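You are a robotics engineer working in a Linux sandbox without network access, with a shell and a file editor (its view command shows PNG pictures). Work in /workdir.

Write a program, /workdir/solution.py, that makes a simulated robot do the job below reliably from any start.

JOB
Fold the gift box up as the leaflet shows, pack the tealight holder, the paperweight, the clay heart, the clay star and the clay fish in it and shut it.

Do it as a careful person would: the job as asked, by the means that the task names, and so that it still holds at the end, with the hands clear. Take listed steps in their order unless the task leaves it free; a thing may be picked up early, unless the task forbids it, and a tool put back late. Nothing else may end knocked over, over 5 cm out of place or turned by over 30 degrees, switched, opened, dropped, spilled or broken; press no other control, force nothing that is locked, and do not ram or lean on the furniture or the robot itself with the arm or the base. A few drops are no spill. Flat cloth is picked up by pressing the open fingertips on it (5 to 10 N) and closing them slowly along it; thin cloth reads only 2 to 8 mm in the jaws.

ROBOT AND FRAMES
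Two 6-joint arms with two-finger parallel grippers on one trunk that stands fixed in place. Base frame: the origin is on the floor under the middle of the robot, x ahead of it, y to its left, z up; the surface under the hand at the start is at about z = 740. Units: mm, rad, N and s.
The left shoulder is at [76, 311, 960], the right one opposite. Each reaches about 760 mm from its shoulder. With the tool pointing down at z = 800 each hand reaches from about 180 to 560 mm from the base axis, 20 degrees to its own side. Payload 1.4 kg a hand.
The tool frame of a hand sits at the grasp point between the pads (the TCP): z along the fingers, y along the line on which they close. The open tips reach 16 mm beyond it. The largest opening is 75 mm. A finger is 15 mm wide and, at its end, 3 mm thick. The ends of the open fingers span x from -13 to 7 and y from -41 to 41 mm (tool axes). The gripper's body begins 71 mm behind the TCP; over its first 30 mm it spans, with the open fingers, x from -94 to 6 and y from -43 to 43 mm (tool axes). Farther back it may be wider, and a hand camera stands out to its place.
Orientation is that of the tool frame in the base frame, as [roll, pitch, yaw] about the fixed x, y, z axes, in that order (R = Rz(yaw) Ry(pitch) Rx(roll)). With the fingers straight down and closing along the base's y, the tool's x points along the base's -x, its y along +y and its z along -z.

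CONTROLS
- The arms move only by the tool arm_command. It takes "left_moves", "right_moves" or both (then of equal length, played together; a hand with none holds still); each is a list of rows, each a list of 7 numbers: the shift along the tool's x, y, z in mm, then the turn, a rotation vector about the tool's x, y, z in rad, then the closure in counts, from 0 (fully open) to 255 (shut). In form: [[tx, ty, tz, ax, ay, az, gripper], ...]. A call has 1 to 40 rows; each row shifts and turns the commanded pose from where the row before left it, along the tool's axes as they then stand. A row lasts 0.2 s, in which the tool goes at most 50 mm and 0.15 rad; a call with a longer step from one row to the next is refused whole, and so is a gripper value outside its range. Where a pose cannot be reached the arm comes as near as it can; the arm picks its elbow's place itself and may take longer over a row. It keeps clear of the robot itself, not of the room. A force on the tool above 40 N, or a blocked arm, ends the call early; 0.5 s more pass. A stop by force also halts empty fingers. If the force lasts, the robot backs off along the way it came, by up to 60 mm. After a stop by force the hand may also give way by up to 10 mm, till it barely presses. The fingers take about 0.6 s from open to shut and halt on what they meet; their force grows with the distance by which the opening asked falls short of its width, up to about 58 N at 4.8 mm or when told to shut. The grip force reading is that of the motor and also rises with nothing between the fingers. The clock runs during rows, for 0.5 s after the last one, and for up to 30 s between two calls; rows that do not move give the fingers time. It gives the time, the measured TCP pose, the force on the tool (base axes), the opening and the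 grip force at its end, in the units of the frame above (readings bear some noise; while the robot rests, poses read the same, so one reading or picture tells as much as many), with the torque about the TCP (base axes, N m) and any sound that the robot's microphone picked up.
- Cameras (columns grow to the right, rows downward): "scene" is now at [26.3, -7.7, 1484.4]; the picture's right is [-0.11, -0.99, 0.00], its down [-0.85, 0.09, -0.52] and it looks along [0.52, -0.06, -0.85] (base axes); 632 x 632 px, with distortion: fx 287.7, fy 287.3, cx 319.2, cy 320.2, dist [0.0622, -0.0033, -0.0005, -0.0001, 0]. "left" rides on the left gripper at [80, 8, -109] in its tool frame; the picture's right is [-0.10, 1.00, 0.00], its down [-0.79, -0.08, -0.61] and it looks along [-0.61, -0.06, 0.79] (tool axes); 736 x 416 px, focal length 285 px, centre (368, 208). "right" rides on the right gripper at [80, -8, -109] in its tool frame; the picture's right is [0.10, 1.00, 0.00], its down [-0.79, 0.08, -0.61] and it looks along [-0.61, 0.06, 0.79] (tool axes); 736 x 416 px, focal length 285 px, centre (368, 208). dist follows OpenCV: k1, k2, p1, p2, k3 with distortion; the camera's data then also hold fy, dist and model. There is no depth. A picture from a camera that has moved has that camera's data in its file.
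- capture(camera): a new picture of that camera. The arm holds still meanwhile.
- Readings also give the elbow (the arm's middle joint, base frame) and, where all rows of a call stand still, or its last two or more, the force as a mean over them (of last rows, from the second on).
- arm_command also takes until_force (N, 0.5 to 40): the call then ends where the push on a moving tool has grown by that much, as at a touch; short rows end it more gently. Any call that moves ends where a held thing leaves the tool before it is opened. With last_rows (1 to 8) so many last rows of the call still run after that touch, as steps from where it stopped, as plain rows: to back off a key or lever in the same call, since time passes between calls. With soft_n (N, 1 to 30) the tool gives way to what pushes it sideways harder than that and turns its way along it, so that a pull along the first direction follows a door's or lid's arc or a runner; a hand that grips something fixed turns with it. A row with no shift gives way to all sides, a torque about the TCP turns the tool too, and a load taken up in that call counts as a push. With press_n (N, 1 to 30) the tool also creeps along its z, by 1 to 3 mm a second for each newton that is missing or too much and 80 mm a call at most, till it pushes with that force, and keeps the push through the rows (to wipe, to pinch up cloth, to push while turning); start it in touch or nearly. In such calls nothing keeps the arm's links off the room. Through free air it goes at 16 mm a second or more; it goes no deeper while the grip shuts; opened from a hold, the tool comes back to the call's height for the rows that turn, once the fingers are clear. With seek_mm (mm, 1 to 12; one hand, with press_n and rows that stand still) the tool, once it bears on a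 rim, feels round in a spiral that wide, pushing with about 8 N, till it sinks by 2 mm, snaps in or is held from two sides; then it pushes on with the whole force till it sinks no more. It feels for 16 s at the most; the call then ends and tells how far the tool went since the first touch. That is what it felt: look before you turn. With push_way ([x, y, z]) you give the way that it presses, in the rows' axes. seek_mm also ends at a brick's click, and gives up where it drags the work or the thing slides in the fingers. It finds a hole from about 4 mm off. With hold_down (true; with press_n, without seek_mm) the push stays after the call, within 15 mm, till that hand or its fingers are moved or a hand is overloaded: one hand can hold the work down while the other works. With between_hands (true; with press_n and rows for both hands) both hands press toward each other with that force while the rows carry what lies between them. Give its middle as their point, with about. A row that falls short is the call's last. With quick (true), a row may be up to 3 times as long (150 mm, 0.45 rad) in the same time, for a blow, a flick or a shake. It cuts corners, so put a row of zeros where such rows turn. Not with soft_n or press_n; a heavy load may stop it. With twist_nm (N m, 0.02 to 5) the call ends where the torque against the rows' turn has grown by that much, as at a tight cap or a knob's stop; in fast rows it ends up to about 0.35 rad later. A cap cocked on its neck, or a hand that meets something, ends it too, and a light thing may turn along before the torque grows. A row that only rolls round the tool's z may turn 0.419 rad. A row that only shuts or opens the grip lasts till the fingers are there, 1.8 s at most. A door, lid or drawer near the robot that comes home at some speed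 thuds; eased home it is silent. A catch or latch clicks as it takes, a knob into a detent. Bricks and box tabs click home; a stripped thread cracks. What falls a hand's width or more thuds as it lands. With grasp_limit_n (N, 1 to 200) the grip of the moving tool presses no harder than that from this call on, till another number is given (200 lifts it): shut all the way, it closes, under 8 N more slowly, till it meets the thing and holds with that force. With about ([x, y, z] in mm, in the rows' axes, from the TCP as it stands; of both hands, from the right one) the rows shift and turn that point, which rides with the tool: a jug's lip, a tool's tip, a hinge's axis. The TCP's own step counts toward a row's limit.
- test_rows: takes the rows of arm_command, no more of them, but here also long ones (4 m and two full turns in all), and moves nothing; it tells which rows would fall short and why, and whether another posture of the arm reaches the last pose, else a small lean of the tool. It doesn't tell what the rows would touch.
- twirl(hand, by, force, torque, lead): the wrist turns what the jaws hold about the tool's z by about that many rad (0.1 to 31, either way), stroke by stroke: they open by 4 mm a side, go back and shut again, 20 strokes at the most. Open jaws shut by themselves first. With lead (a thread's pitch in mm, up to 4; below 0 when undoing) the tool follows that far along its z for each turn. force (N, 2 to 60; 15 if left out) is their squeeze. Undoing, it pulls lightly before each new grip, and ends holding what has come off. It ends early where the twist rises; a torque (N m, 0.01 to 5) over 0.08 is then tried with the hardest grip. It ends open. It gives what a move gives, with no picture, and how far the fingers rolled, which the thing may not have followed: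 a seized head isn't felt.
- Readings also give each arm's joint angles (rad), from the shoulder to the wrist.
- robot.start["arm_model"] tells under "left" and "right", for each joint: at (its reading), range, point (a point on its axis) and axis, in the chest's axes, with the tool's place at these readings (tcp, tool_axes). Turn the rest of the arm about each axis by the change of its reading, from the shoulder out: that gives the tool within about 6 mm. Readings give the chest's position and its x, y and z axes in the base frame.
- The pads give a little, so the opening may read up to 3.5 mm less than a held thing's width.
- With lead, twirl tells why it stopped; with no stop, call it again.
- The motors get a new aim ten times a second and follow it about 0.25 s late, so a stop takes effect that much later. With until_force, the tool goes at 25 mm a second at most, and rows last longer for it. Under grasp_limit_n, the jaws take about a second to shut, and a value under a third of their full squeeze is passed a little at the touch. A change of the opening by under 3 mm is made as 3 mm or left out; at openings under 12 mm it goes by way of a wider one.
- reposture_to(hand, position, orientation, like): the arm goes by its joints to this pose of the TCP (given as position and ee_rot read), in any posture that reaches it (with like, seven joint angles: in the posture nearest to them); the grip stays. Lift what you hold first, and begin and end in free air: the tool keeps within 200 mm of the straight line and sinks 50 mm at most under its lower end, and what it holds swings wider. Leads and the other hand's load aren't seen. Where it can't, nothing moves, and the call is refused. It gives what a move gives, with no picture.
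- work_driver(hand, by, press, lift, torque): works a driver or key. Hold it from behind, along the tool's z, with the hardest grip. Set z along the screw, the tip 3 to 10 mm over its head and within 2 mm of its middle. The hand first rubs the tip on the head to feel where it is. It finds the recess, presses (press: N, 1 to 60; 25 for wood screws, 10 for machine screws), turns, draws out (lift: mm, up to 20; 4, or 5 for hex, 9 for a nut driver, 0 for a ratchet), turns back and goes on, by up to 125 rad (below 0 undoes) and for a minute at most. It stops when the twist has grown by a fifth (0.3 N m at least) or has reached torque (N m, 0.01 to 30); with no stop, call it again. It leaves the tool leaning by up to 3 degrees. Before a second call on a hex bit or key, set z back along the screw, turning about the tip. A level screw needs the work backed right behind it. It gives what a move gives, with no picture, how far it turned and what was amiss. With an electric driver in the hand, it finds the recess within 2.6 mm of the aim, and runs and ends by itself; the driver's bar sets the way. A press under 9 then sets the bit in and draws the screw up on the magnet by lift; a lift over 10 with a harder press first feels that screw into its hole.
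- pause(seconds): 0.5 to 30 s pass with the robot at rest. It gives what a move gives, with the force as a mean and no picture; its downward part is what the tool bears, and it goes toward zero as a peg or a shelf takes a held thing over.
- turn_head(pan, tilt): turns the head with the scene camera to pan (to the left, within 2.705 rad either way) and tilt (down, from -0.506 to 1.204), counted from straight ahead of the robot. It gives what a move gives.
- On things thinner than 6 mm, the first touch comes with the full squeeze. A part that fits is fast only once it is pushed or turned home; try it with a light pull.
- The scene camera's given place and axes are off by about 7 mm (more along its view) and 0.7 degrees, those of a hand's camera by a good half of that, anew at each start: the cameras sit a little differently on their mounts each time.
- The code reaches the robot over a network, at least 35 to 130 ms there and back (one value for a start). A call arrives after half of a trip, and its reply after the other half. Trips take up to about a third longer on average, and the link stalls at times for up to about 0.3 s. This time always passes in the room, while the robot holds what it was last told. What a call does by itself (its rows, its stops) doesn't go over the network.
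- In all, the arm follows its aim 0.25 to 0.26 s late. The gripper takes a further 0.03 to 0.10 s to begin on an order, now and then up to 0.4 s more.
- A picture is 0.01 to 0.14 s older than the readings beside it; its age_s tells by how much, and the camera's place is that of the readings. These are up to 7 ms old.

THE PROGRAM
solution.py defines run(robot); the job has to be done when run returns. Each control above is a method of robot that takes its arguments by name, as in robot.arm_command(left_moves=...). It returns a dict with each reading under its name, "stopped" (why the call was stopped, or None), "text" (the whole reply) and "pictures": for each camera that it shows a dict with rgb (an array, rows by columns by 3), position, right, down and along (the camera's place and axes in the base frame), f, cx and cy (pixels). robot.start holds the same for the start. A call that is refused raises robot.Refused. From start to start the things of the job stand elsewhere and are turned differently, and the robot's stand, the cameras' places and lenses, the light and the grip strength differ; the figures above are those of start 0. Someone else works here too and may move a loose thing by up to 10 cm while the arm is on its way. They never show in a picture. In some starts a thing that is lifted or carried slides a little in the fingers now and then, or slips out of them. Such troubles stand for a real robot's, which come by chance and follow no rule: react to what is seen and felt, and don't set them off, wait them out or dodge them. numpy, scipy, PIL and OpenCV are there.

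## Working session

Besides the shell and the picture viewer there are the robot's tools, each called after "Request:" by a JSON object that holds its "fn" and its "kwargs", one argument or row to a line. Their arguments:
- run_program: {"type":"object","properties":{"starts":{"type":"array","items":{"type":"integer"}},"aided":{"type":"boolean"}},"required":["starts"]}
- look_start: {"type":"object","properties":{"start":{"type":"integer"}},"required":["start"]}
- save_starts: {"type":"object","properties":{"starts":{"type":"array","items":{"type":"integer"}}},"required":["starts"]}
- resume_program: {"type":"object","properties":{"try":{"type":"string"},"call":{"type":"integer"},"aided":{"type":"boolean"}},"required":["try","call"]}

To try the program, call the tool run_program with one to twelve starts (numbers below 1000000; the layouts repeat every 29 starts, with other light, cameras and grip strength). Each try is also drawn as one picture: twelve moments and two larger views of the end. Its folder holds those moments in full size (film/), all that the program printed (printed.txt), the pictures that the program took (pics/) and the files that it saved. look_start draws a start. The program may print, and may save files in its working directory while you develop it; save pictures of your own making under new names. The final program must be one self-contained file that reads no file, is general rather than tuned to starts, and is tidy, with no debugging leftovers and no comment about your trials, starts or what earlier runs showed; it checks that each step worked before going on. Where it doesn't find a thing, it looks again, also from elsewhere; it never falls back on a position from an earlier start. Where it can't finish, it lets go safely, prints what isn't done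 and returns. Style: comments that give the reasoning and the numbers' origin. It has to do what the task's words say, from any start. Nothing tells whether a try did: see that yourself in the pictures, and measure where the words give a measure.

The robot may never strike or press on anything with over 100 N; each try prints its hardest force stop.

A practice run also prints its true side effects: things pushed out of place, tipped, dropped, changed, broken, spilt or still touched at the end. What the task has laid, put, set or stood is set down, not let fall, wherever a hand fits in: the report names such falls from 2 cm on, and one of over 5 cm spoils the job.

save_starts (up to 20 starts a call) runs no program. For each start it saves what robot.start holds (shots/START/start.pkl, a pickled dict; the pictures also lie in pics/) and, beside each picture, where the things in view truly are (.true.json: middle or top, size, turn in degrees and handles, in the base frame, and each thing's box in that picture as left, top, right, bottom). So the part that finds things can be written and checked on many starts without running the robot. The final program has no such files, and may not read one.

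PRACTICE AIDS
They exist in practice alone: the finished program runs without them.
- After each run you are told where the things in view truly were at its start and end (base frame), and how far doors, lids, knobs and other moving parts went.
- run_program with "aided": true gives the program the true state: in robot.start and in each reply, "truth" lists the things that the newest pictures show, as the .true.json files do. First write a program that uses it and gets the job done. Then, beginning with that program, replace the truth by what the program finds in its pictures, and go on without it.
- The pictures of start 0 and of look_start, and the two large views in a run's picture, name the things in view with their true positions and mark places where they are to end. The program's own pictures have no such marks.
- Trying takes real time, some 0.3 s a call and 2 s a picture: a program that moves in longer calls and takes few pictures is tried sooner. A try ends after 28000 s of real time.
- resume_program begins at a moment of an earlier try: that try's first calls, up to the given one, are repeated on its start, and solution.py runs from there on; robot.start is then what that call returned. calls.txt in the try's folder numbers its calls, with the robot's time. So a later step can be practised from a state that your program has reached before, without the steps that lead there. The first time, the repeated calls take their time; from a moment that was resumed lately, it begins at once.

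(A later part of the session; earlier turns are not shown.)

```bash
cd /workdir && cat src/6lid.py src/7main.py src/dev.py; dev/s 070
```

```text
# -------------------------------------------------------------------- the lid

class Job(Folder):
    def __init__(self, robot):
        super().__init__(robot)
        self.pinched = set()

    def touch(self, axes, place, force=(0, 0, 0), opening=0.0):
        """The Aim that has the point between the fingertips at a place."""
        return pushing(Aim(self.box @ frame(axes, place - axes @ TIP), opening), self.box[:3, :3] @ force)

    def lid_push(self, first, last):
        """Aims that come from behind and push the lid on; the angles are those of back wall and lid together."""
        axes, lid = stance(180, -15, -40), min(self.angles["lid"], first)

        def aim(total, off=0):
            back = min(total - lid, 90)
            if total < 58:
                # The lid still overhangs, so its end rides on the finger's side.
                point, _, inward = underside("lid", LID, back=back, lid=total - back)
                point, reach = point + 24 * axes[:, 2] - 6 * axes[:, 1], LID
            else:
                # The fingertip moves toward the crease to leave the lid's end to the other hand.
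                reach = np.interp(total, [95, 125], [140, 100])
                point, _, inward = underside("lid", reach, back=back, lid=total - back)
                point = point - 1.5 * inward
            return self.touch(axes, point - off * FRONT, (off == 0) * MOMENT / reach * inward)

        return [aim(first, 60), aim(first, 25)], [aim(total) for total in np.linspace(first, last, int((last - first) / 9) + 2)]

    def back_plans(self):
        """The jaws take the flap flat and hoist the lid by it; then the fingertips can push from behind."""
        def aim(back, flap, opening, off=0):
            point, onward, inward = underside("flap", 20, back=back, flap=flap)
            axes = about("x", 90 - back - max(flap, 60)) @ stance(180, -25)
            return self.touch(axes, point + CARD / 2 * inward + off * onward, opening=opening)

        rest = self.angles["flap"]
        take = [aim(0, rest, 50, 45), aim(0, rest, 50), aim(0, rest, 25)] + [aim(0, 60, 0)] * 4
        hoist = [aim(back, 60, 0) for back in np.linspace(6, 50, 8)]
        drop = [aim(24, 60, 0), aim(24, 60, 50), aim(24, 60, 50), aim(24, 60, 50, 45)]
        near, push = self.lid_push(max(17, self.angles["back"] + self.angles["lid"]), 112)
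        leave = [Aim(aim.pose, 0) for aim in sum(self.lid_push(55, 112), [])[::-1]]
        plan = self.rate(self.right, [near] * (self.angles["back"] > 12) + [take, hoist, drop, near, push, leave])
        # Once the lid is up, the box cannot be slid any more; so there has to be room to shut it, too.
        yield plan._replace(margin=min(plan.margin, self.rate(self.right, self.lid_push(112, 140)).margin, self.choose(self.tuck_plans)[0]))

    def raise_back(self, attempt):
        # The left hand holds the floor down at the three spots that are farthest from the items.
        items = np.vstack([item_balls(item) for item in self.items.values()])
        spots = sorted(product(range(-45, 46, 15), range(-10, 41, 10)),
                       key=lambda spot: -min(22, apart(as_balls([carry(self.box, [*spot, 13])], 0), items)) + norm(np.subtract(spot, (0, 30))) / 20)
        arm, holder, (*_, take, hoist, drop, near, push, leave) = self.begin(self.back_plans, spots[:3], 14)
        if self.angles["back"] <= 12:
            self.move(arm, take[1:], 12, grasp_limit_n=30)
            self.move(arm, hoist, 12)
            self.wait(3)
            self.move(arm, drop, 14)
            self.angles.update(back=14, lid=4)
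            self.travel(arm, near[0])
        self.move(arm, near[1:], 14)
        self.move(arm, push, 10)
        self.wait(3)
        note(self, "pushed", arm, push[-1])  # DEV
        self.move(arm, leave, 20)
        self.angles.update(back=42, lid=6)
        self.let_go(holder)

    def straddle(self, lean, lid, flap, off=0.0):
        """The Aim that has one fingertip on the flap, with the push that both creases take, and the
        other just over the lid, so that the lid cannot slip up and away."""
        reach = 27
        upper, _, down = underside("lid", LID - 20, back=90, lid=lid)
        lower, onward, inward = underside("flap", reach, back=90, lid=lid, flap=flap)
        upper = upper - np.interp(flap, [50, 90], [9, 4]) * down
        axes = stance(180, 0, np.degrees(np.arctan2(upper[2] - lower[2], lower[1] - upper[1]))) @ about("y", lean)
        push = MOMENT / reach * np.clip((flap - 35) / 55, 0, .9)
        drag = (MOMENT - push * (reach + LID * np.cos(np.radians(flap)))) / (LID * np.sin(np.radians(flap)))
        return self.put(axes, lower - off * axes[:, 2], norm(lower - upper), FRONT, (off == 0) * (push * inward + drag * onward))

    def tuck_plans(self, bend=103):
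        """The left hand's part in shutting the lid. From 97 degrees on, the flap's edge clears the front wall;
        bent much farther, the flap would lose the spring that holds the lid shut."""
        flap, steep, top = np.clip(self.angles["flap"], 40, 70), stance(180, 0, 45), np.array([0, 80.5, 54])
        # High up, the hand reaches far only with its wrist leaning toward the robot.
        for lean in (0, -12, -24):
            def flush(lid, lean_y, opening, force):
                point, _, inward = underside("lid", LID - 24, back=90, lid=lid)
                return self.put(stance(180, 0, lean_y) @ about("y", lean), point, opening, -FRONT, force * inward)

            hover = self.straddle(lean, 48, flap, 25)
            hold = [self.touch(steep, top + 12 * UP), self.touch(steep, top, -14 * UP)]
            rise = [self.touch(steep, top + 5 * UP), self.touch(steep, top + [0, 45, 20]),
                    self.touch(stance(180, lean, 25), top + [0, 60, 120], opening=hover.opening), hover]
            meet = [self.straddle(lean, 48, flap), self.straddle(lean, 56, flap + 8)]
            tuck = [self.straddle(lean, lid, angle) for lid, angle in (
                (59, max(62, flap + 12)), (61, 78), (63, 90), (65, bend - 3), (68, bend), (71, bend), (74, bend), (78, bend - 2))]
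            home = [flush(78, 28, 45, 3), flush(79, 18, 60, 3), flush(80, 8, OPEN, 3.5), flush(86, 8, OPEN, 3.5), flush(90, 8, OPEN, 3.5)]
            yield self.rate(self.left, [hold, rise[:3], rise[3:], meet, tuck, home], abs(lean) / 3)

    def shut_lid(self, attempt):
        """The right hand pushes the lid over while the left holds the front wall. The left then takes the lid
        over by its flap, and the right backs the box up while the flap is bent in behind the front wall."""
        left, right = self.left, self.right
        hold, rise, hover, meet, tuck, home = self.choose(lambda: self.tuck_plans(103 + 3 * attempt))[1][0].parts
        near, push = self.lid_push(max(50, self.angles["back"] + self.angles["lid"]), 140)
        self.travel_together({left: hold[0], right: near[0]})
        self.check_box()
        self.press(left, hold[1])
        self.move(right, near[1:], 14)
        self.move(right, push, 10)
        note(self, "pushed", right, push[-1])  # DEV
        self.move(left, rise + hover, 16)
        self.move(left, meet, 7)
        note(self, "met", left, meet[-1])  # DEV
        planned, behind, wall = self.box, stance(180, -15, -40), np.array([0, -90, 47.])
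        backing = self.touch(behind, wall)
        self.move(right, [self.touch(behind, np.array(place)) for place in ([0, -60, 135.], [0, -115, 90.], wall - 25 * FRONT)]
                  + [pushing(backing, 1.5 * self.box[:3, 1])], 14)

        def backed(aim, step):
            """The right hand meets the left one's push, and tells where the box has got to."""
            push = max(1, -aim.push[:3] @ self.box[:3, 1])
            self.play({left: self.track(left, aim, step), right: self.track(right, pushing(backing, push * self.box[:3, 1]), step)})
            self.box = self.box @ frame(origin=(carry(inv(self.box) @ right.pose, TIP)[1] - wall[1]) * FRONT)

        def followed(aim):
            return aim._replace(pose=self.box @ inv(planned) @ aim.pose)

        extra = np.zeros(3)
        for aim in tuck:
            backed(pushing(followed(aim), extra), 4)
            extra = left.make_up(extra, followed(aim), 3, np.diag([0, 1, 1]))
            note(self, "tuck", left, followed(aim), extra)  # DEV
        backed(Aim(left.aim, left.opening, .7 * home[0].push), 6)
        self.move(left, [followed(aim) for aim in home[:-1]], 5)
        self.steer(left, [followed(home[-1])] * 2, 3, self.box[:3, 0], 5)
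        self.wait(3)
        self.angles.update(back=88, lid=92, flap=88)
        self.let_go(left)
        self.move(right, self.touch(behind, wall + [0, -25, 20]), 10)

    def shut(self):
        ajar = [{"back": back, "lid": lid, "flap": flap} for back, lid in (
            (0, 0), (14, 4), (28, 5), (42, 6), (48, 20), (48, 34), (52, 48), (70, 55), (85, 65), (88, 78)) for flap in (40, 55, 70)]
        guesses = ajar[9:] + [{"back": 88, "lid": 92, "flap": 88}]
        self.achieve("fold the back wall up", lambda attempt: self.angles["back"] + self.angles["lid"] > 35, self.raise_back, ajar[:15])
        self.achieve("shut the lid", lambda attempt: self.angles["back"] > 80 and self.angles["back"] + self.angles["lid"] > 174,
                     self.shut_lid, guesses)

    def steps(self):
        """The leaflet's steps in their order. The items go in before the back wall comes up, as the lid
        would then stand in their way."""
        steps = [("find the blank", self.survey)]
        steps += [(f"find the {arm.name} arm's errors", partial(self.calibrate, arm)) for arm in self.arms.values()]
        steps += [("look at the blank", self.look), ("slide the blank into reach", self.centre)]
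        steps += [(f"fold the {name} up", partial(self.fold_up, name, 150, 76)) for name in ("near side", "far side")]
        steps += [(f"fold the {side} {end} ear in", partial(self.fold_ear, f"{side} {end} ear"))
                  for end in ("front", "back") for side in ("near", "far")]
        steps += [("roll the front wall", self.fold_front)]
        # The wings lean in, so that they find their way; the flap stays springy, so that it holds the lid shut.
        steps += [(f"fold the {name} up", partial(self.fold_up, name, angle, enough))
                  for name, angle, enough in (("far wing", 158, 88), ("near wing", 158, 86), ("flap", 95, 35))]
        steps += [(f"pack the {name}", partial(self.pack, name)) for name in ITEMS]
        return steps + [("shut the box", self.shut)]


def run(robot):
    job = Job(robot)
    steps = job.steps()
    for index, (name, step) in enumerate(steps):
        try:
            step()
        except (Trouble, robot.Refused) as trouble:
            job.retreat()
            print(f"Gave up: {trouble}. Not done: " + "; ".join(name for name, _ in steps[index:]) + ".")
            return
    print("The box is folded, packed and shut.")


import pickle, glob, os, builtins, time, traceback
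np.set_printoptions(precision=1, suppress=True, linewidth=170)
LOG = []
def log(*a):
    with open('out.txt', 'a') as f: builtins.print(*a, file=f)
LONG = {'right side': 'near side', 'left side': 'far side', 'right front ear': 'near front ear', 'left front ear': 'far front ear', 'right back ear': 'near back ear', 'left back ear': 'far back ear', 'front wall': 'front', 'wall top': 'top', 'inner wall': 'inner', 'back wall': 'back', 'lid': 'lid', 'lid flap': 'flap', 'right lid wing': 'near wing', 'left lid wing': 'far wing'}
def print(*a): pass
def ab(n): return ''.join(w[0] for w in n.split()) if ' ' in n else n
def th_of(reply): return {t['name']: t for t in reply.get('truth', [])}
def ang(reply): return {LONG[k[9:]]: t['now'] for k, t in th_of(reply).items() if 'now' in t}
def keep(j, camera, reply):
    j.shot = reply
    LOG.append((camera, dict(box=j.box, angles=dict(j.angles), cam=j.scene_camera, state={a.name: (a.pose @ a.mount) for a in j.arms.values()}), reply))
def true_box(j, reply):
    b = th_of(reply).get('gift box')
    if not b: return ''
    if not hasattr(j, 'off'): j.off = j.box[:2, 3] - b['centre'][:2]
    return f"err {j.box[:2, 3] - j.off - b['centre'][:2]} {(np.degrees(yaw_of(j.box)) - b['yaw']) % 360 - 180:.1f}" + (f" tilt {b['tilt']}" if b['tilt'] else '')
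def true_item(j, name):
    t = th_of(j.shot).get(name)
    return t and hasattr(j, 'off') and f"err {j.items[name].middle[:2] - j.off - t['centre'][:2]}"
def seen(j, loose, misfit):
    A = ang(j.shot)
    log(f" look {j.reply['time']:.0f} box {j.box[:2, 3]} {np.degrees(yaw_of(j.box)):.1f}", true_box(j, j.shot), f"fit {misfit:.3f}", *[f"{ab(n)}={j.angles[n]:.0f}({A.get(n, '')})" for n in loose], 'no:' + ','.join(n[-5:] for n in ITEMS if n not in j.items) if len(j.items) < 5 else '')
def note(j, what, arm, aim, extra=None):
    A = ang(j.reply); old = getattr(j, 'last_ang', {}); j.last_ang = {**old, **A}
    miss = arm.miss(aim) @ j.box[:3, :3]
    if what == 'hover' and norm(miss) < 6: return
    log(f"    {what} {arm.name[0]} miss {miss}", '' if extra is None else f"x {extra @ j.box[:3, :3]}", f"gap {arm.gap} {arm.squeeze}", *[f"{ab(n)}={v}" for n, v in A.items() if abs(v - old.get(n, 0)) > 1.5], true_box(j, j.reply) if what in ('tuck', 'dwelt', 'met', 'pushed', 'snap') else '')
class Counting:
    def __init__(s, robot): s.r = robot; s.n = 0; s.start = robot.start; s.Refused = robot.Refused
    def __getattr__(s, k):
        f = getattr(s.r, k)
        def g(*a, **kw):
            s.n += 1; return f(*a, **kw)
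        return g
def mark(j, index):
    d = {k: v for k, v in j.__dict__.items() if k not in ('robot', 'reply', 'shot', 'left', 'right', 'arms', 'parked', 'table', 'items')}
    d.update(items={n: tuple(i) for n, i in j.items.items()}, arms={n: a.__dict__ for n, a in j.arms.items()}, parked=[a.name for a in j.parked], table=j.table and j.table.__dict__, calls=j.robot.n)
    pickle.dump(d, open(f'state_{index}.pkl', 'wb'))
def load(j, run, index):
    d = pickle.load(open(glob.glob(f'/workdir/runs/{run}*/state_{index}.pkl')[0], 'rb'))
    for n, a in d.pop('arms').items(): j.arms[n].__dict__.update(a)
    j.items = {n: Item(*i) for n, i in d.pop('items').items()}
    j.parked = {j.arms[n] for n in d.pop('parked')}; j.table = Table.__new__(Table); j.table.__dict__.update(d.pop('table')); j.table.__dict__.setdefault('leaflet', on_table(600, 143, 0)); j.table.__dict__.setdefault('half_width', 212); j.robot.n = d.pop('calls'); j.__dict__.update(d)
def run(robot):
    j = Job(Counting(robot)); steps = j.steps(); t0 = time.time()
    if FROM: load(j, *FROM)
    try:
        for index, (name, step) in list(enumerate(steps))[FROM[1] if FROM else 0:UPTO]:
            mark(j, index); log(f"== {index} {name} (call {j.robot.n}, {j.reply['time']:.0f} s, real {time.time() - t0:.0f}, near {getattr(j, 'nearest', 0):.0f})"); j.nearest = 999
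            step()
        mark(j, index + 1); log(f"== DONE call {j.robot.n} real {time.time() - t0:.0f}")
    except Exception as e:
        log('== FAILED', repr(e) if isinstance(e, Trouble) else traceback.format_exc()[-900:])
    pickle.dump(LOG, open('log.pkl', 'wb'))
start0 1049s/1433r looks 4:4 6:4 9:5 11:6 12:7 | 4:left 4:T[stopped in row 6 (right hand): the held ] 6:T[the edge of the far side slipped out of ]x2 11:leftx2 12:T[the edge of the far wing slipped out of ] 12:T[stopped in row 12 (left hand): the arm w]x3 12:T[stopped in row 13 (left hand): the arm w] 12:T[stopped in row 12 (left hand): the arm w] FAILED Trouble('could not fold the far wing up')
start4 121s/143r looks 4:3 5:7 | 4:T[the right hand has no room to slide the ] 4:err97.7,103.3,-20.8 4:T[the right hand has no room to slide the ]x2 5:T[the box is no longer where it was]x3 5:err99.5,99.7,-21.6 5:T[the right hand has no room to slide the ] 5:err96.1,103.8,-20.4 5:T[the box is no longer where it was]x3 5:err97.3,102.7,-20.7 FAILED Trouble('the edge of the near side does not come up')
start5 256s/310r looks 5:3 6:6 | 5:T[stopped in row 4 (left hand): the force ] 6:T[the edge of the far side slipped out of ] 6:T[stopped in row 23 (left hand): the arm w] 6:T[the edge of the far side slipped out of ] 6:T[stopped in row 23 (left hand): the arm w] 6:T[the edge of the far side slipped out of ] 6:T[stopped in row 24 (left hand): the arm w] FAILED Trouble('the edge of the far side does not come up')
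start10 252s/299r looks 4:2 6:8 | 6:T[the edge of the far side slipped out of ] 6:T[stopped in row 23 (left hand): the arm w] 6:T[the edge of the far side slipped out of ]x4 FAILED Trouble('the edge of the far side does not come up')
start14 824s/1138r looks 6:5 12:7 | 6:T[the edge of the far side slipped out of ] 6:T[stopped in row 23 (left hand): the arm w] 11:leftx3 12:T[the edge of the far wing slipped out of ] 12:T[stopped in row 12 (left hand): the arm w]x2 FAILED Trouble('could not fold the far wing up')
start15 1330s/1928r looks 4:3 6:6 9:3 10:2 12:3 13:4 15:6 | 1:miss 6:T[the edge of the far side slipped out of ] 6:T[stopped in row 1 (left hand): the arm wa] 6:err-4.5,-0.3,1.5 11:leftx2 12:T[the edge of the far wing slipped out of ] 15:T[stopped in row 21 (left hand): the arm w] FAILED Trouble('the clay fish is not in the box')
start20 255s/310r looks 4:2 6:7 | 6:T[stopped in row 23 (right hand): the arm ]x2 6:T[stopped in row 24 (right hand): the arm ] 6:T[stopped in row 23 (right hand): the arm ] 6:T[the edge of the far side slipped out of ] 6:T[stopped in row 24 (right hand): the arm ] FAILED Trouble('the edge of the far side does not come up')
start22 266s/315r looks 4:2 5:3 6:8 | 5:T[stopped in row 3 (right hand): the force] 6:T[the edge of the far side slipped out of ]x3 6:T[stopped in row 23 (left hand): the arm w] 6:T[the edge of the far side slipped out of ]x2 FAILED Trouble('the edge of the far side does not come up')
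```

```bash
cd /workdir && for s in 5 10 20; do echo "#### $s"; sed -n '/^== 4/,$p' runs/070_start$s/out.txt | cut -c1-200; done
```

```text
#### 5
== 4 slide the blank into reach (call 48, 111 s, real 129, near 999)
    slid r miss [ 1.5 -0.2  0.1] x [ 5.1 -2.5  0. ] gap 0.0 40.7 
    slid l miss [6.2 1.4 1.1] x [-3.7 -1.3  0. ] gap 0.0 38.6 
 look 140 box [386.2  14.9] -1.4 err [-0.  -0.1] -0.4 fit 0.000 
== 5 fold the near side up (call 60, 140 s, real 167, near 311)
  plan left 12.1 3.0 [ 0.1  0.4 -0.9]
  !! 151.7 stopped in row 4 (left hand): the force on the tool passed its limit at 40 N (the readings are from after the stop); the commanded pose is now the measured one []
TROUBLE stopped in row 4 (left hand): the force on the tool passed its limit at 40 N (the readings are from after the stop); the commanded pose is now the measured one
 look 161 box [384.7  16.2] -1.3 err [-0.5  0.2] -0.3 fit 0.000 
  plan left 8.7 -0.3 [ 0.1  0.4 -0.9]
    nip l miss [8.2 2.1 0.1]  gap 49.4 12.9 
    tipped l miss [5.9 0.3 1. ]  gap 47.3 9.5 ns=23.4 
 look 200 box [383.1  17.3] -1.1 err [0.9 0.3] -1.1 fit 0.000 
  plan left 29.6 20.0 [ 0.1 -0.4 -0.9] (30, array([ 19.9, -22.7,   3.3]))
    hold r miss [-4.1  0.5  0.7] x [ 2.4  1.7 20.1] gap 0.0 40.8 ns=6.8 
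    steer l miss [ 7.5 -1.6  3.3] x [0. 0. 0.] gap 63.7 3.4 ns=33.1 
    steer l miss [ 5.8 -1.9  1.1] x [0.6 0.  0.3] gap 63.7 4.0 ns=36.4 
    steer l miss [ 7.2 -3.1  1.1] x [1.2 0.  0.2] gap 51.5 3.4 ns=45.0 
    steer l miss [ 5.6 -3.2 -0.8] x [ 2.  -0.  -0.1] gap 51.5 4.1 ns=47.6 
    steer l miss [-18.1  -0.7  -4.6] x [ 2.7 -0.  -0.7] gap 39.0 2.4 ns=92.7 
    steer l miss [-18.3  -0.1  -5. ] x [ 0.8 -0.  -0.3] gap 38.7 2.0 
    steer l miss [-13.4   1.   -3.9] x [-1.1 -0.   0.1] gap 38.7 1.4 ns=87.2 
    steer l miss [-2.8  1.1 -2.1] x [-2.5 -0.   0.3] gap 33.8 1.8 
    steer l miss [ 2.9  1.  -0.4] x [-2.7 -0.  -0.1] gap 34.1 1.4 ns=89.7 
    steer l miss [4.9 0.5 0.1] x [-2.3 -0.  -0.4] gap 34.1 1.6 ns=98.5 
    steer l miss [ 3.1 -0.2  2.1] x [-1.7 -0.  -0.7] gap 34.1 1.5 ns=115.5 
    steer l miss [2.2 0.1 0.9] x [-1.5 -0.  -0.4] gap 33.8 1.3 ns=130.0 
    steer l miss [17.3 -8.7  8.5] x [-1.4 -0.  -0.4] gap 34.1 1.5 ns=132.5 
    steer l miss [17.2 -9.3  8.2] x [-0.1 -0.   0.8] gap 34.3 2.2 ns=130.8 
    steer l miss [16.7 -9.7  8.1] x [ 1.2 -0.   1.8] gap 34.3 3.8 
    dwelt l miss [16.2 -9.8  9.2]  gap 34.3 3.7 ns=134.9 err [-3.1  0.3] -0.1
 look 256 box [386.4  17.7] -1.9 err [0.2 0.6] -0.9 fit 0.000 ns=78() 
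== 6 fold the far side up (call 105, 256 s, real 310, near 37)
  plan left 21.4 12.2 [-0.1 -0.3 -0.9]
    nip l miss [-3.  -0.8  4. ]  gap 51.2 13.3 ns=80.1 
    tipped l miss [-1.3  4.7  0.4]  gap 42.1 0.1 
TROUBLE the edge of the far side slipped out of the pinch
 look 300 box [386.7  18. ] -1.8 err [-0.5 -0.1] -0.8 fit 0.000 
  plan left 19.0 11.2 [-0.1 -0.3 -0.9]
    nip l miss [-4.9 -3.6  3.5]  gap 49.4 11.8 
  !! 320.8 stopped in row 23 (left hand): the arm was blocked (hand on something outside); the commanded pose is now the measured one []
TROUBLE stopped in row 23 (left hand): the arm was blocked (hand on something outside); the commanded pose is now the measured one
 look 332 box [388.7  18.1] -2.0 err [-0.5  0.1] -0.0 fit 0.000 
  plan left 15.0 7.2 [-0.1 -0.3 -0.9]
    nip l miss [-8.  -3.1  3.1]  gap 46.3 11.0 
TROUBLE the edge of the far side slipped out of the pinch
 look 365 box [391.2  18.5] -2.5 err [0.1 0.4] -0.5 fit 0.000 
  plan left 16.9 9.1 [-0.1 -0.3 -0.9]
    nip l miss [-5.2 -1.8  2.8]  gap 51.7 9.9 
  !! 389.3 stopped in row 23 (left hand): the arm was blocked (hand on something outside); the commanded pose is now the measured one []
TROUBLE stopped in row 23 (left hand): the arm was blocked (hand on something outside); the commanded pose is now the measured one
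 look 400 box [392.4  18.5] -2.5 err [0.2 0.4] -0.5 fit 0.000 
  plan left 10.2 2.4 [-0.1 -0.3 -0.9]
    nip l miss [-11.3  -2.6   2. ]  gap 43.7 10.7 
TROUBLE the edge of the far side slipped out of the pinch
 look 430 box [395.6  18.8] -3.0 err [ 0.4 -0.2] -0.0 fit 0.000 
  plan left 10.2 2.3 [-0.1 -0.3 -0.9]
    nip l miss [-6.9 -2.3  2.1]  gap 48.9 11.4 
  !! 454.0 stopped in row 24 (left hand): the arm was blocked (hand on something outside); the commanded pose is now the measured one []
TROUBLE stopped in row 24 (left hand): the arm was blocked (hand on something outside); the commanded pose is now the measured one
 look 465 box [389.3  18. ] -1.8 err [ 0.1 -0. ] -0.8 fit 0.000 
== FAILED Trouble('the edge of the far side does not come up')
#### 10
== 4 slide the blank into reach (call 46, 107 s, real 118, near 999)
    slid r miss [-8.   1.1 -1.7] x [ 1.4 -4.1  0. ] gap 0.0 39.2 
    slid l miss [-3.3  3.2 -1.3] x [-4.2 -2.7  0. ] gap 0.0 33.9 
 look 137 box [417.6  24.7] -2.1 err [0.1 0.4] 0.9 fit 0.001 
    slid r miss [-2.8  3.2 -1.9] x [ 1.5 -3.7  0. ] gap 0.0 39.1 
    slid l miss [-2.8  1.4 -1.2] x [-3.6 -3.6  0. ] gap 0.0 34.0 
 look 160 box [414.4  12.9] -0.4 err [ 0.9 -0.4] 0.6 fit 0.000 
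== 5 fold the near side up (call 70, 160 s, real 189, near 311)
  plan right 14.5 11.8 [ 0.1 -0.3 -1. ]
    nip r miss [-0.2 -0.1 -1. ]  gap 55.1 13.1 
    tipped r miss [-2.7 -0.2 -1.4]  gap 53.4 11.2 ns=28.7 
 look 198 box [416.8  13.6] -0.3 err [1.3 0.3] 0.7 fit 0.000 
  plan left 38.4 20.0 [ 0.1 -0.4 -0.9] (30, array([ 24.9, -40. ,   2.7]))
    hold r miss [-2.6  2.5 -1.9] x [-2.2 -0.3 20.8] gap 0.0 32.6 ns=11.2 
    steer l miss [ 1.4 -2.4  1.9] x [0. 0. 0.] gap 63.6 2.8 ns=37.6 
    steer l miss [ 2.3 -2.8  0.1] x [ 0.  -0.   0.4] gap 51.0 3.0 ns=49.8 
    steer l miss [ 2.  -2.1 -0.9] x [ 0.3 -0.   0.3] gap 38.8 3.3 ns=63.6 
    steer l miss [-8.8 -1.6 -5.6] x [ 0.6 -0.  -0.1] gap 34.0 2.8 ns=90.4 
    steer l miss [-10.2  -1.3  -5.7] x [-0.  -0.  -0.8] gap 34.0 1.7 ns=92.6 
    steer l miss [-9.6 -1.1 -4.7] x [-0.8 -0.  -1.5] gap 34.0 1.5 
    steer l miss [-1.7 -1.5  0.4] x [-1.6 -0.  -1.9] gap 34.0 1.1 
    steer l miss [ 4.  -2.   2.4] x [-1.9 -0.  -1.7] gap 34.0 1.9 ns=95.6 
    steer l miss [ 5.8 -2.8  2.9] x [-1.6 -0.  -1.4] gap 34.0 1.9 ns=105.8 
    steer l miss [ 4.8 -2.9  3. ] x [-1.1 -0.  -1. ] gap 34.0 2.5 ns=108.1 
    steer l miss [ 2.7 -2.9  1.9] x [-0.8 -0.  -0.6] gap 34.0 1.6 ns=125.9 
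    steer l miss [ 6.  -2.5 -0.9] x [-0.6 -0.  -0.3] gap 34.0 1.6 ns=135.5 nfe=-1.8 nbe=-1.8 
    steer l miss [ 5.1 -2.7 -0.7] x [ 0.1 -0.  -0.9] gap 34.0 2.5 nfe=-4.1 nbe=-4.1 
    dwelt l miss [ 3.8 -3.1  0.5]  gap 34.0 2.1 ns=140.1 nfe=-11.4 nbe=-11.4 err [-4.7 -0.7] 1.7
 look 252 box [422.1  14.3] -1.4 err [1.6 0.1] 0.6 fit 0.000 ns=82() 
== 6 fold the far side up (call 104, 252 s, real 299, near 31)
  plan left 6.6 -1.3 [-0.1 -0.3 -0.9]
    slid r miss [-4.7  1.  -2. ] x [-2.1 -1.3  0. ] gap 0.0 32.9 nfe=-0.7 ns=83.3 
    slid l miss [-2.5  0.3 -1.3] x [-6.  -1.7  0. ] gap 0.0 39.5 
 look 277 box [412.7  12.6] -0.0 err [1.2 0.3] -0.0 fit 0.000 
  plan left 15.6 7.8 [-0.1 -0.3 -0.9]
    nip l miss [-4.6 -2.9 -1.5]  gap 51.7 8.6 
    tipped l miss [-2.   1.7 -3.2]  gap 42.8 0.1 nbe=-0.5 
TROUBLE the edge of the far side slipped out of the pinch
 look 320 box [414.7  12.7] -0.2 err [ 1.2 -0.6] 0.8 fit 0.000 
  plan left 11.0 3.2 [-0.1 -0.3 -0.9]
    nip l miss [-6.4 -2.  -1.3]  gap 49.3 12.3 
  !! 344.2 stopped in row 23 (left hand): the arm was blocked (hand on something outside); the commanded pose is now the measured one []
TROUBLE stopped in row 23 (left hand): the arm was blocked (hand on something outside); the commanded pose is now the measured one
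 look 355 box [418.3  12.8] -0.9 err [ 1.8 -0.5] 0.1 fit 0.000 
  plan left 1.5 -6.3 [-0.1 -0.3 -0.9]
    slid r miss [-7.3  1.  -1.9] x [-3.5 -0.8  0. ] gap 0.0 32.7 
    slid l miss [-1.5  1.3 -1.3] x [-5.9 -0.9  0. ] gap 0.0 39.0 
 look 379 box [410.7  12. ] 0.2 err [ 1.3 -0.3] 0.2 fit 0.000 
  plan left 11.4 3.6 [-0.1 -0.3 -0.9]
    nip l miss [-11.1  -2.   -2.6]  gap 43.9 6.6 
TROUBLE the edge of the far side slipped out of the pinch
 look 408 box [409.9  11.4] 0.4 err [1.5 0.1] 0.4 fit 0.000 
  plan left 16.3 8.5 [-0.1 -0.3 -0.9]
    nip l miss [-5.3 -3.2 -0.8]  gap 50.7 11.7 
    tipped l miss [-5.2  1.8 -3. ]  gap 42.5 0.1 
TROUBLE the edge of the far side slipped out of the pinch
 look 452 box [411.8  11.6] 0.2 err [1.3 0.3] 0.2 fit 0.000 
  plan left 8.7 0.9 [-0.1 -0.3 -0.9]
    nip l miss [-11.6  -2.4  -2.9]  gap 43.2 0.9 
TROUBLE the edge of the far side slipped out of the pinch
 look 480 box [411.8  11.6] 0.1 err [1.4 0.3] 0.1 fit 0.000 
  plan left 11.8 4.0 [-0.1 -0.3 -0.9]
    nip l miss [-7.7 -2.3 -1.5]  gap 46.2 10.6 
TROUBLE the edge of the far side slipped out of the pinch
 look 513 box [413.4  11.6] -0.3 err [1.  0.3] 0.7 fit 0.000 
== FAILED Trouble('the edge of the far side does not come up')
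#### 20
== 4 slide the blank into reach (call 47, 112 s, real 127, near 999)
  item clay star left [381.1 236.8 740. ] [ 1.5 -0.5  0. ] 1.21 47 55 [ 0.  0. -1.] err [ 0.5 -3.8]
  held 49.1 16.2 [-0.1  0.3 -0.8]
  down 49.1 [ 0.4 -0.7 -0.9]
 look 138 box [469.6   6.6] 2.6 err [0. 0.] -0.4 fit 0.000 
    slid r miss [4.1 1.3 0.5] x [-4.6  0.6  0. ] gap 0.0 40.0 
    slid l miss [-3.3  1.9 -0.6] x [-5.9  0.6  0. ] gap 0.0 43.7 
 look 165 box [395.    9.3] -1.4 err [-0.6 -0.3] -0.4 fit 0.000 
== 5 fold the near side up (call 70, 165 s, real 200, near 312)
  plan left 18.2 13.4 [ 0.1  0.3 -1. ]
    nip l miss [ 0.6  1.4 -0.7]  gap 54.1 13.7 
    tipped l miss [-0.9  2.4 -0.2]  gap 52.4 12.9 ns=27.2 
 look 203 box [396.9   9.3] -1.6 err [ 0.3 -0.3] -0.6 fit 0.000 
  plan left 38.2 20.0 [ 0.1 -0.4 -0.9] (30, array([ 44.8, -17.5,   3.9]))
    hold r miss [-2.  1.  1.] x [ 4.   1.4 19.2] gap 0.0 39.6 ns=10.2 
    steer l miss [3.6 2.  1.1] x [0. 0. 0.] gap 63.6 3.5 ns=37.8 
    steer l miss [4.9 1.8 0.4] x [ 0.3 -0.   0.1] gap 51.2 3.1 ns=48.0 
    steer l miss [-11.4   2.3  -6.7] x [ 0.8 -0.  -0.2] gap 38.4 1.9 ns=81.9 
    steer l miss [-12.1   2.4  -6.6] x [ 0.  -0.  -1.1] gap 38.4 1.9 
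    steer l miss [-12.    2.5  -6.4] x [-0.9 -0.  -1.9] gap 38.4 1.6 
    steer l miss [-2.7  2.2 -1.7] x [-1.8  0.  -2.7] gap 34.7 1.3 
    steer l miss [2.1 1.4 2.1] x [-1.9  0.  -2.9] gap 34.7 2.0 ns=87.1 
    steer l miss [5.8 1.  2.1] x [-1.8 -0.  -2.5] gap 34.7 1.9 ns=92.7 
    steer l miss [4.3 1.3 2.3] x [-1.3 -0.  -2.3] gap 34.7 2.5 ns=95.8 
    steer l miss [1.1 1.3 0.7] x [-1. -0. -2.] gap 34.7 2.2 ns=114.1 
    steer l miss [-2.2  1.2  1.8] x [-0.9 -0.  -1.9] gap 34.7 1.7 ns=134.2 
    steer l miss [ 2.3  1.2 -4.2] x [-1.3 -0.  -1.2] gap 34.7 1.2 ns=136.4 nfe=-3.3 nbe=-3.3 
    dwelt l miss [-0.1  1.  -2. ]  gap 34.9 2.4 ns=141.2 nfe=-13.8 nbe=-13.8 err [-4.7 -0.3] 1.4
 look 255 box [401.2   9.6] -2.6 err [0.6 0. ] 0.4 fit 0.000 ns=82() 
== 6 fold the far side up (call 103, 255 s, real 310, near 31)
  plan right 15.4 6.6 [-0.   0.3 -0.9]
    nip r miss [-4.2  3.1  2.3]  gap 54.7 9.6 ns=84.0 
  !! 279.4 stopped in row 23 (right hand): the arm was blocked (hand on something outside); the commanded pose is now the measured one []
TROUBLE stopped in row 23 (right hand): the arm was blocked (hand on something outside); the commanded pose is now the measured one
 look 289 box [401.  10.] -2.7 err [0.4 0.4] 0.3 fit 0.000 
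  plan right 12.9 4.1 [-0.1  0.3 -0.9]
    nip r miss [-6.3  3.9  2.4]  gap 53.6 12.3 fs=4.5 
  !! 313.1 stopped in row 23 (right hand): the arm was blocked (hand on something outside); the commanded pose is now the measured one []
TROUBLE stopped in row 23 (right hand): the arm was blocked (hand on something outside); the commanded pose is now the measured one
 look 322 box [403.4  10.7] -2.8 err [0.8 0.1] 0.2 fit 0.000 
  plan right 7.7 -1.1 [-0.1  0.3 -0.9]
    nip r miss [-8.1  3.8  1.9]  gap 49.0 13.8 fs=7.4 
  !! 347.4 stopped in row 24 (right hand): the arm was blocked (hand on something outside); the commanded pose is now the measured one []
TROUBLE stopped in row 24 (right hand): the arm was blocked (hand on something outside); the commanded pose is now the measured one
 look 357 box [407.2  12.2] -2.6 err [ 1.6 -0.4] -0.6 fit 0.000 
  plan right 8.8 0.0 [-0.1  0.3 -0.9]
    nip r miss [-5.4  3.   1.8]  gap 54.6 12.8 fs=10.8 
  !! 381.4 stopped in row 23 (right hand): the arm was blocked (hand on something outside); the commanded pose is now the measured one []
TROUBLE stopped in row 23 (right hand): the arm was blocked (hand on something outside); the commanded pose is now the measured one
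 look 391 box [410.2  13. ] -2.5 err [1.6 0.4] -0.5 fit 0.000 
  plan right -35.1 -43.9 [-0.1  0.3 -0.9]
    slid r miss [-0.5  1.4  0.6] x [-4.1 -0.7  0. ] gap 0.0 43.5 nfe=-0.4 
    slid l miss [-0.   1.3 -0.9] x [-6.3 -0.4  0. ] gap 0.0 39.6 
 look 416 box [390.7  11.6] -0.8 err [ 2.1 -0. ] -0.8 fit 0.000 
  plan right 11.3 2.5 [-0.1  0.3 -0.9]
    nip r miss [-10.9   2.4   0.4]  gap 46.6 10.8 fs=8.3 
TROUBLE the edge of the far side slipped out of the pinch
 look 450 box [389.2  12.2] -1.0 err [1.6 0.6] 0.0 fit 0.000 
  plan right 15.3 6.4 [-0.1  0.3 -0.9]
    nip r miss [-8.4  2.8  2.2]  gap 50.3 11.9 fs=10.2 
  !! 474.4 stopped in row 24 (right hand): the arm was blocked (hand on something outside); the commanded pose is now the measured one []
TROUBLE stopped in row 24 (right hand): the arm was blocked (hand on something outside); the commanded pose is now the measured one
 look 484 box [395.3  13.6] -1.0 err [ 1.7 -0. ] -0.0 fit 0.000 
== FAILED Trouble('the edge of the far side does not come up')
```

```bash
cd /workdir && cat tmp/mock.py | head -60; cat tmp/ed.py; tail -12 runs/070_start20/calls.txt | cut -c1-250; for s in 0 14; do echo "#### $s"; sed -n '/^== 12/,$p' runs/070_start$s/out.txt | grep -v steer | cut -c1-170; done
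```

```text
"""Offline dry run of the planners on all layouts: ideal arms, ideal outcomes."""
import sys, pickle, glob, json, time, traceback
src = ''.join(open(f).read() for f in sorted(glob.glob('/workdir/src/[1-6]*.py')))
OUT=[]
def log(*a): OUT.append(' '.join(str(x) for x in a))
def note(*a): pass
def keep(*a): pass
def seen(*a): pass
def true_item(*a): return ''
exec(compile(src,'sol','exec')); open('/workdir/tmp/sol_cat.py','w').write(src)
np.set_printoptions(precision=1,suppress=True,linewidth=200)
LAY=pickle.load(open('/workdir/tmp/layouts2.pkl','rb'))
def shape(name,yaw):
    g=np.stack(np.meshgrid(*[np.arange(-40,40.1,1.5)]*2),-1).reshape(-1,2); x,y=g.T; r=np.hypot(x,y); t=np.arctan2(y,x)
    m={'tealight holder':r<27.5,'paperweight':r<24.5,'clay heart':(r<22),'clay star':r<19+6*np.cos(5*t),'clay fish':(x/31)**2+(y/14)**2<1}[name]
    return g[m]@about('z',yaw)[:2,:2].T
class Fake:
    class Refused(Exception): pass
    def __init__(s,start): s.start=start; s.t=0; s.n=0; s.held={}
    def rep(s,rows=0):
        s.t+=.5+.2*rows; s.n+=1
        r=dict(time=s.t,text='time',stopped=None)
        for a in s.job.arms.values():
            p=a.chain(a.aim_joints)[0]; n=a.name
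            gap=max(a.opening,s.held.get(a,0))
            r.update({n+'_joint angles':np.insert(a.aim_joints,2,0),n+'_position':p[:3,3],n+'_ee_rot':Rotation.from_matrix(p[:3,:3]).as_euler('xyz'),n+'_finger_gap':gap,n+'_ft_force':[0,0,0],n+'_finger_force':10*(gap>a.opening)})
        return r
    def arm_command(s,left_moves=(),right_moves=(),**k): return s.rep(max(len(left_moves),len(right_moves)))
    def pause(s,seconds): s.t+=seconds; return s.rep()
    def turn_head(s,**k): return s.rep()
    def reposture_to(s,**k): return s.rep()
class M(Job):
    def survey(s):
        v=View(s.robot.start['pictures']['scene']); f=find_blank(v); L=s.L
        s.box=on_table(L['box'][0],L['box'][1],np.radians(L['box'][2]))
        s.table=Table.__new__(Table); s.table.rim=np.array(s.table.cells([(L['edge'],-620),(L['edge'],620),(L['edge']+560,620),(L['edge']+560,-620)]),np.float32)
        s.table.leaflet=on_table(L['leaf'],np.mean(L['leafy']),0); s.table.half_width=212
        s.items={k:Item(np.array([p[0],p[1],TABLE]),shape(k,p[2])) for k,p in L['items'].items()}
        s.park()
    def calibrate(s,arm):
        for pose in s.viewpoints(arm): s.travel(arm,Aim(pose,OPEN))
        s.park(arm)
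    def look(s,g=None): s.park()
    def box_moved(s): return False
    def rake(s,name):
        super().rake(name); i=s.items[name]; a=s.left if i.middle[1]>0 else s.right; s.items[name]=i._replace(middle=i.middle+70*unit((a.points[0]-i.middle)*[1,1,0])); s.last=None; log('  SLIDE rake',name)
    def picture(s,c): return None
    def find(s,view,name,near=None): return s.items[name]
    def pinch(s,name,level):
        s.robot.held={a:58 if name=='top' else length_of(name) for a in s.arms.values()}; s.robot.held={a:v+3 for a,v in s.robot.held.items()}
        try: super().pinch(name,level)
        finally: s.robot.held={}
    def arc(s,name,angle,*a): super().arc(name,angle,*a); s.angles[name]={150:84,158:93,95:52}.get(angle,88)
    def fold_ear(s,ear):
        s.ear=ear; super().fold_ear(ear)
    def attempt(s,action,g=({},)):
        super().attempt(action,g)
        if getattr(s,'ear',None) in g[0]: s.angles[s.ear]=85
    def prise_top(s): super().prise_top(); s.angles.update(top=32,inner=8)
    def crease_top(s): super().crease_top(); s.angles.update(top=80,inner=12)

def sub(f,a,b,c=1):
    f='/workdir/src/'+f; s=open(f).read(); assert a in s,(f,a[:60]); open(f,'w').write(s.replace(a,b) if c==0 else s.replace(a,b,c))
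def span(f,a,b,new):
    f='/workdir/src/'+f; s=open(f).read(); i=s.index(a); k=s.index(b,i) if b else len(s); open(f,'w').write(s[:i]+new+s[k:])
166 450.2 s reposture_to
167 450.3 s capture
168 457.9 s arm_command
169 458.0 s capture
170 461.6 s arm_command
171 468.5 s arm_command
172 474.4 s arm_command
173 476.4 s arm_command
174 482.5 s arm_command
175 483.2 s reposture_to
176 484.1 s reposture_to
177 484.1 s capture
#### 0
== 12 fold the far wing up (call 403, 1049 s, real 1433, near 25)
  plan right 41.1 19.0 [-0.1  0.  -1. ]
    nip r miss [-5.9  6.9  0.8]  gap 32.4 0.1 ns=88.3 
TROUBLE the edge of the far wing slipped out of the pinch
 look 1079 box [403.2 -27. ] -2.0 err [ 1.6 -0.6] 1.0 fit 0.000 
  plan right 40.9 19.0 [-0.1  0.  -1. ]
    nip r miss [-8.1 -1.   0.4]  gap 42.4 14.6 
    tipped r miss [-2.2 -1.9 -0.9]  gap 41.3 8.7 fw=24.0 
 look 1120 box [398.3 -24.9] -3.0 err [ 1.8 -0.5] 1.0 fit 0.000 
  plan right 50.9 20.0 [-0.   0.5 -0.9] (28, array([ -32.2, -205.3,    3.4]))
  !! 1133.5 stopped in row 12 (left hand): the arm was blocked (hand on something outside); the commanded pose is now the measured one []
TROUBLE stopped in row 12 (left hand): the arm was blocked (hand on something outside); the commanded pose is now the measured one
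 look 1151 box [398.1 -24.9] -3.1 err [ 1.6 -0.5] 0.9 fit 0.000 fw=5(5.8) 
  plan right 50.8 20.0 [-0.   0.5 -0.9] (28, array([ -32.2, -205.3,    3.4]))
  !! 1165.0 stopped in row 12 (left hand): the arm was blocked (hand on something outside); the commanded pose is now the measured one []
TROUBLE stopped in row 12 (left hand): the arm was blocked (hand on something outside); the commanded pose is now the measured one
 look 1182 box [398.3 -25.3] -3.0 err [ 1.8 -0.9] 1.0 fit 0.000 fw=5(5.8) 
  plan right 50.9 20.0 [-0.   0.5 -0.9] (28, array([ -32.2, -205.3,    3.4]))
  !! 1196.0 stopped in row 12 (left hand): the arm was blocked (hand on something outside); the commanded pose is now the measured one []
TROUBLE stopped in row 12 (left hand): the arm was blocked (hand on something outside); the commanded pose is now the measured one
 look 1213 box [398.6 -25.7] -3.0 err [ 1.1 -1.3] 1.0 fit 0.001 fw=5(5.8) 
  plan right 50.7 20.0 [-0.   0.5 -0.9] (28, array([ -32.2, -205.3,    3.4]))
  !! 1227.3 stopped in row 13 (left hand): the arm was blocked (hand on something outside); the commanded pose is now the measured one []
TROUBLE stopped in row 13 (left hand): the arm was blocked (hand on something outside); the commanded pose is now the measured one
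 look 1245 box [398.7 -25.7] -2.9 err [ 1.2 -1.3] 1.1 fit 0.001 fw=5(5.8) 
  plan right 50.6 20.0 [-0.   0.5 -0.9] (28, array([ -32.2, -205.3,    3.4]))
  !! 1258.5 stopped in row 12 (left hand): the arm was blocked (hand on something outside); the commanded pose is now the measured one []
TROUBLE stopped in row 12 (left hand): the arm was blocked (hand on something outside); the commanded pose is now the measured one
 look 1276 box [398.7 -25.7] -3.0 err [ 1.2 -1.3] 1.0 fit 0.001 fw=5(5.8) 
== FAILED Trouble('could not fold the far wing up')
#### 14
== 12 fold the far wing up (call 300, 824 s, real 1138, near 30)
  plan right 29.0 19.0 [-0.1 -0.  -1. ]
    nip r miss [-5.   7.2 -2. ]  gap 34.4 0.0 
TROUBLE the edge of the far wing slipped out of the pinch
 look 853 box [394.9  13.8] 0.8 err [-1.5 -0.2] -0.2 fit 0.004 
  plan right 26.7 19.0 [-0.1 -0.  -1. ]
    nip r miss [-6.5  1.5 -1.4]  gap 41.6 12.8 
    tipped r miss [-5.5  1.2 -1.3]  gap 39.2 8.5 fw=25.1 
 look 895 box [396.1  13.5] 1.3 err [-0.3 -0.6] -0.7 fit 0.003 
  plan right 35.7 20.0 [-0.1  0.5 -0.9] (14, array([ -17.2, -205.3,    3.4]))
    hold l miss [ 1.4  3.8 -3.8] x [-0.6 -0.6 12.5] gap 0.0 40.3 fw=7.8 
    dwelt r miss [-15.4   0.9  -1.4]  gap 34.0 2.8 err [3.7 0.4] 0.3
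 look 941 box [391.7  12.3] 1.0 err [-0.7 -0.8] 0.0 fit 0.005 fw=70(71.3) 
  plan right 37.8 20.0 [-0.1  0.5 -0.9] (13, array([ -17.2, -205.3,    3.4]))
  !! 953.3 stopped in row 12 (left hand): the arm was blocked (hand on something outside); the commanded pose is now the measured one []
TROUBLE stopped in row 12 (left hand): the arm was blocked (hand on something outside); the commanded pose is now the measured one
 look 969 box [391.8  12. ] 1.0 err [-1.6 -0.1] 0.0 fit 0.005 fw=70(71.3) 
  plan right 37.7 20.0 [-0.1  0.5 -0.9] (13, array([ -17.2, -205.3,    3.4]))
  !! 982.2 stopped in row 12 (left hand): the arm was blocked (hand on something outside); the commanded pose is now the measured one []
TROUBLE stopped in row 12 (left hand): the arm was blocked (hand on something outside); the commanded pose is now the measured one
 look 998 box [391.8  12. ] 1.1 err [-1.7 -0. ] 0.1 fit 0.005 fw=69(71.2) 
  plan right 37.7 20.0 [-0.1  0.5 -0.9] (13, array([ -17.2, -205.3,    3.4]))
    hold l miss [ 1.1  2.9 -3.5] x [-0.4 -1.9 12.9] gap 0.0 40.5 fw=71.2 
    dwelt r miss [-10.1   0.7  -2.5]  gap 35.2 1.2 err [-0.7 -0. ] 0.1
 look 1050 box [391.5  11.6] 0.6 err [-0.9 -0.4] -0.4 fit 0.006 fw=80(81.3) 
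  plan right 38.6 20.0 [-0.1  0.5 -0.9] (10, array([ -47.9, -214.5,    5.1]))
   misfit 0.024
    hold l miss [ 1.2  1.4 -1.2] x [-3.   4.1 15.9] gap 0.0 39.8 fw=81.3 
    dwelt r miss [-14.3   3.9   5.1]  gap 34.8 4.0 err [ 6.1 -0.4] 1.6 tilt 3
 look 1110 box [384.5  11.5] -1.1 err [-1.  -0.6] -0.1 fit 0.015 fw=79(81.3) 
== FAILED Trouble('could not fold the far wing up')
```

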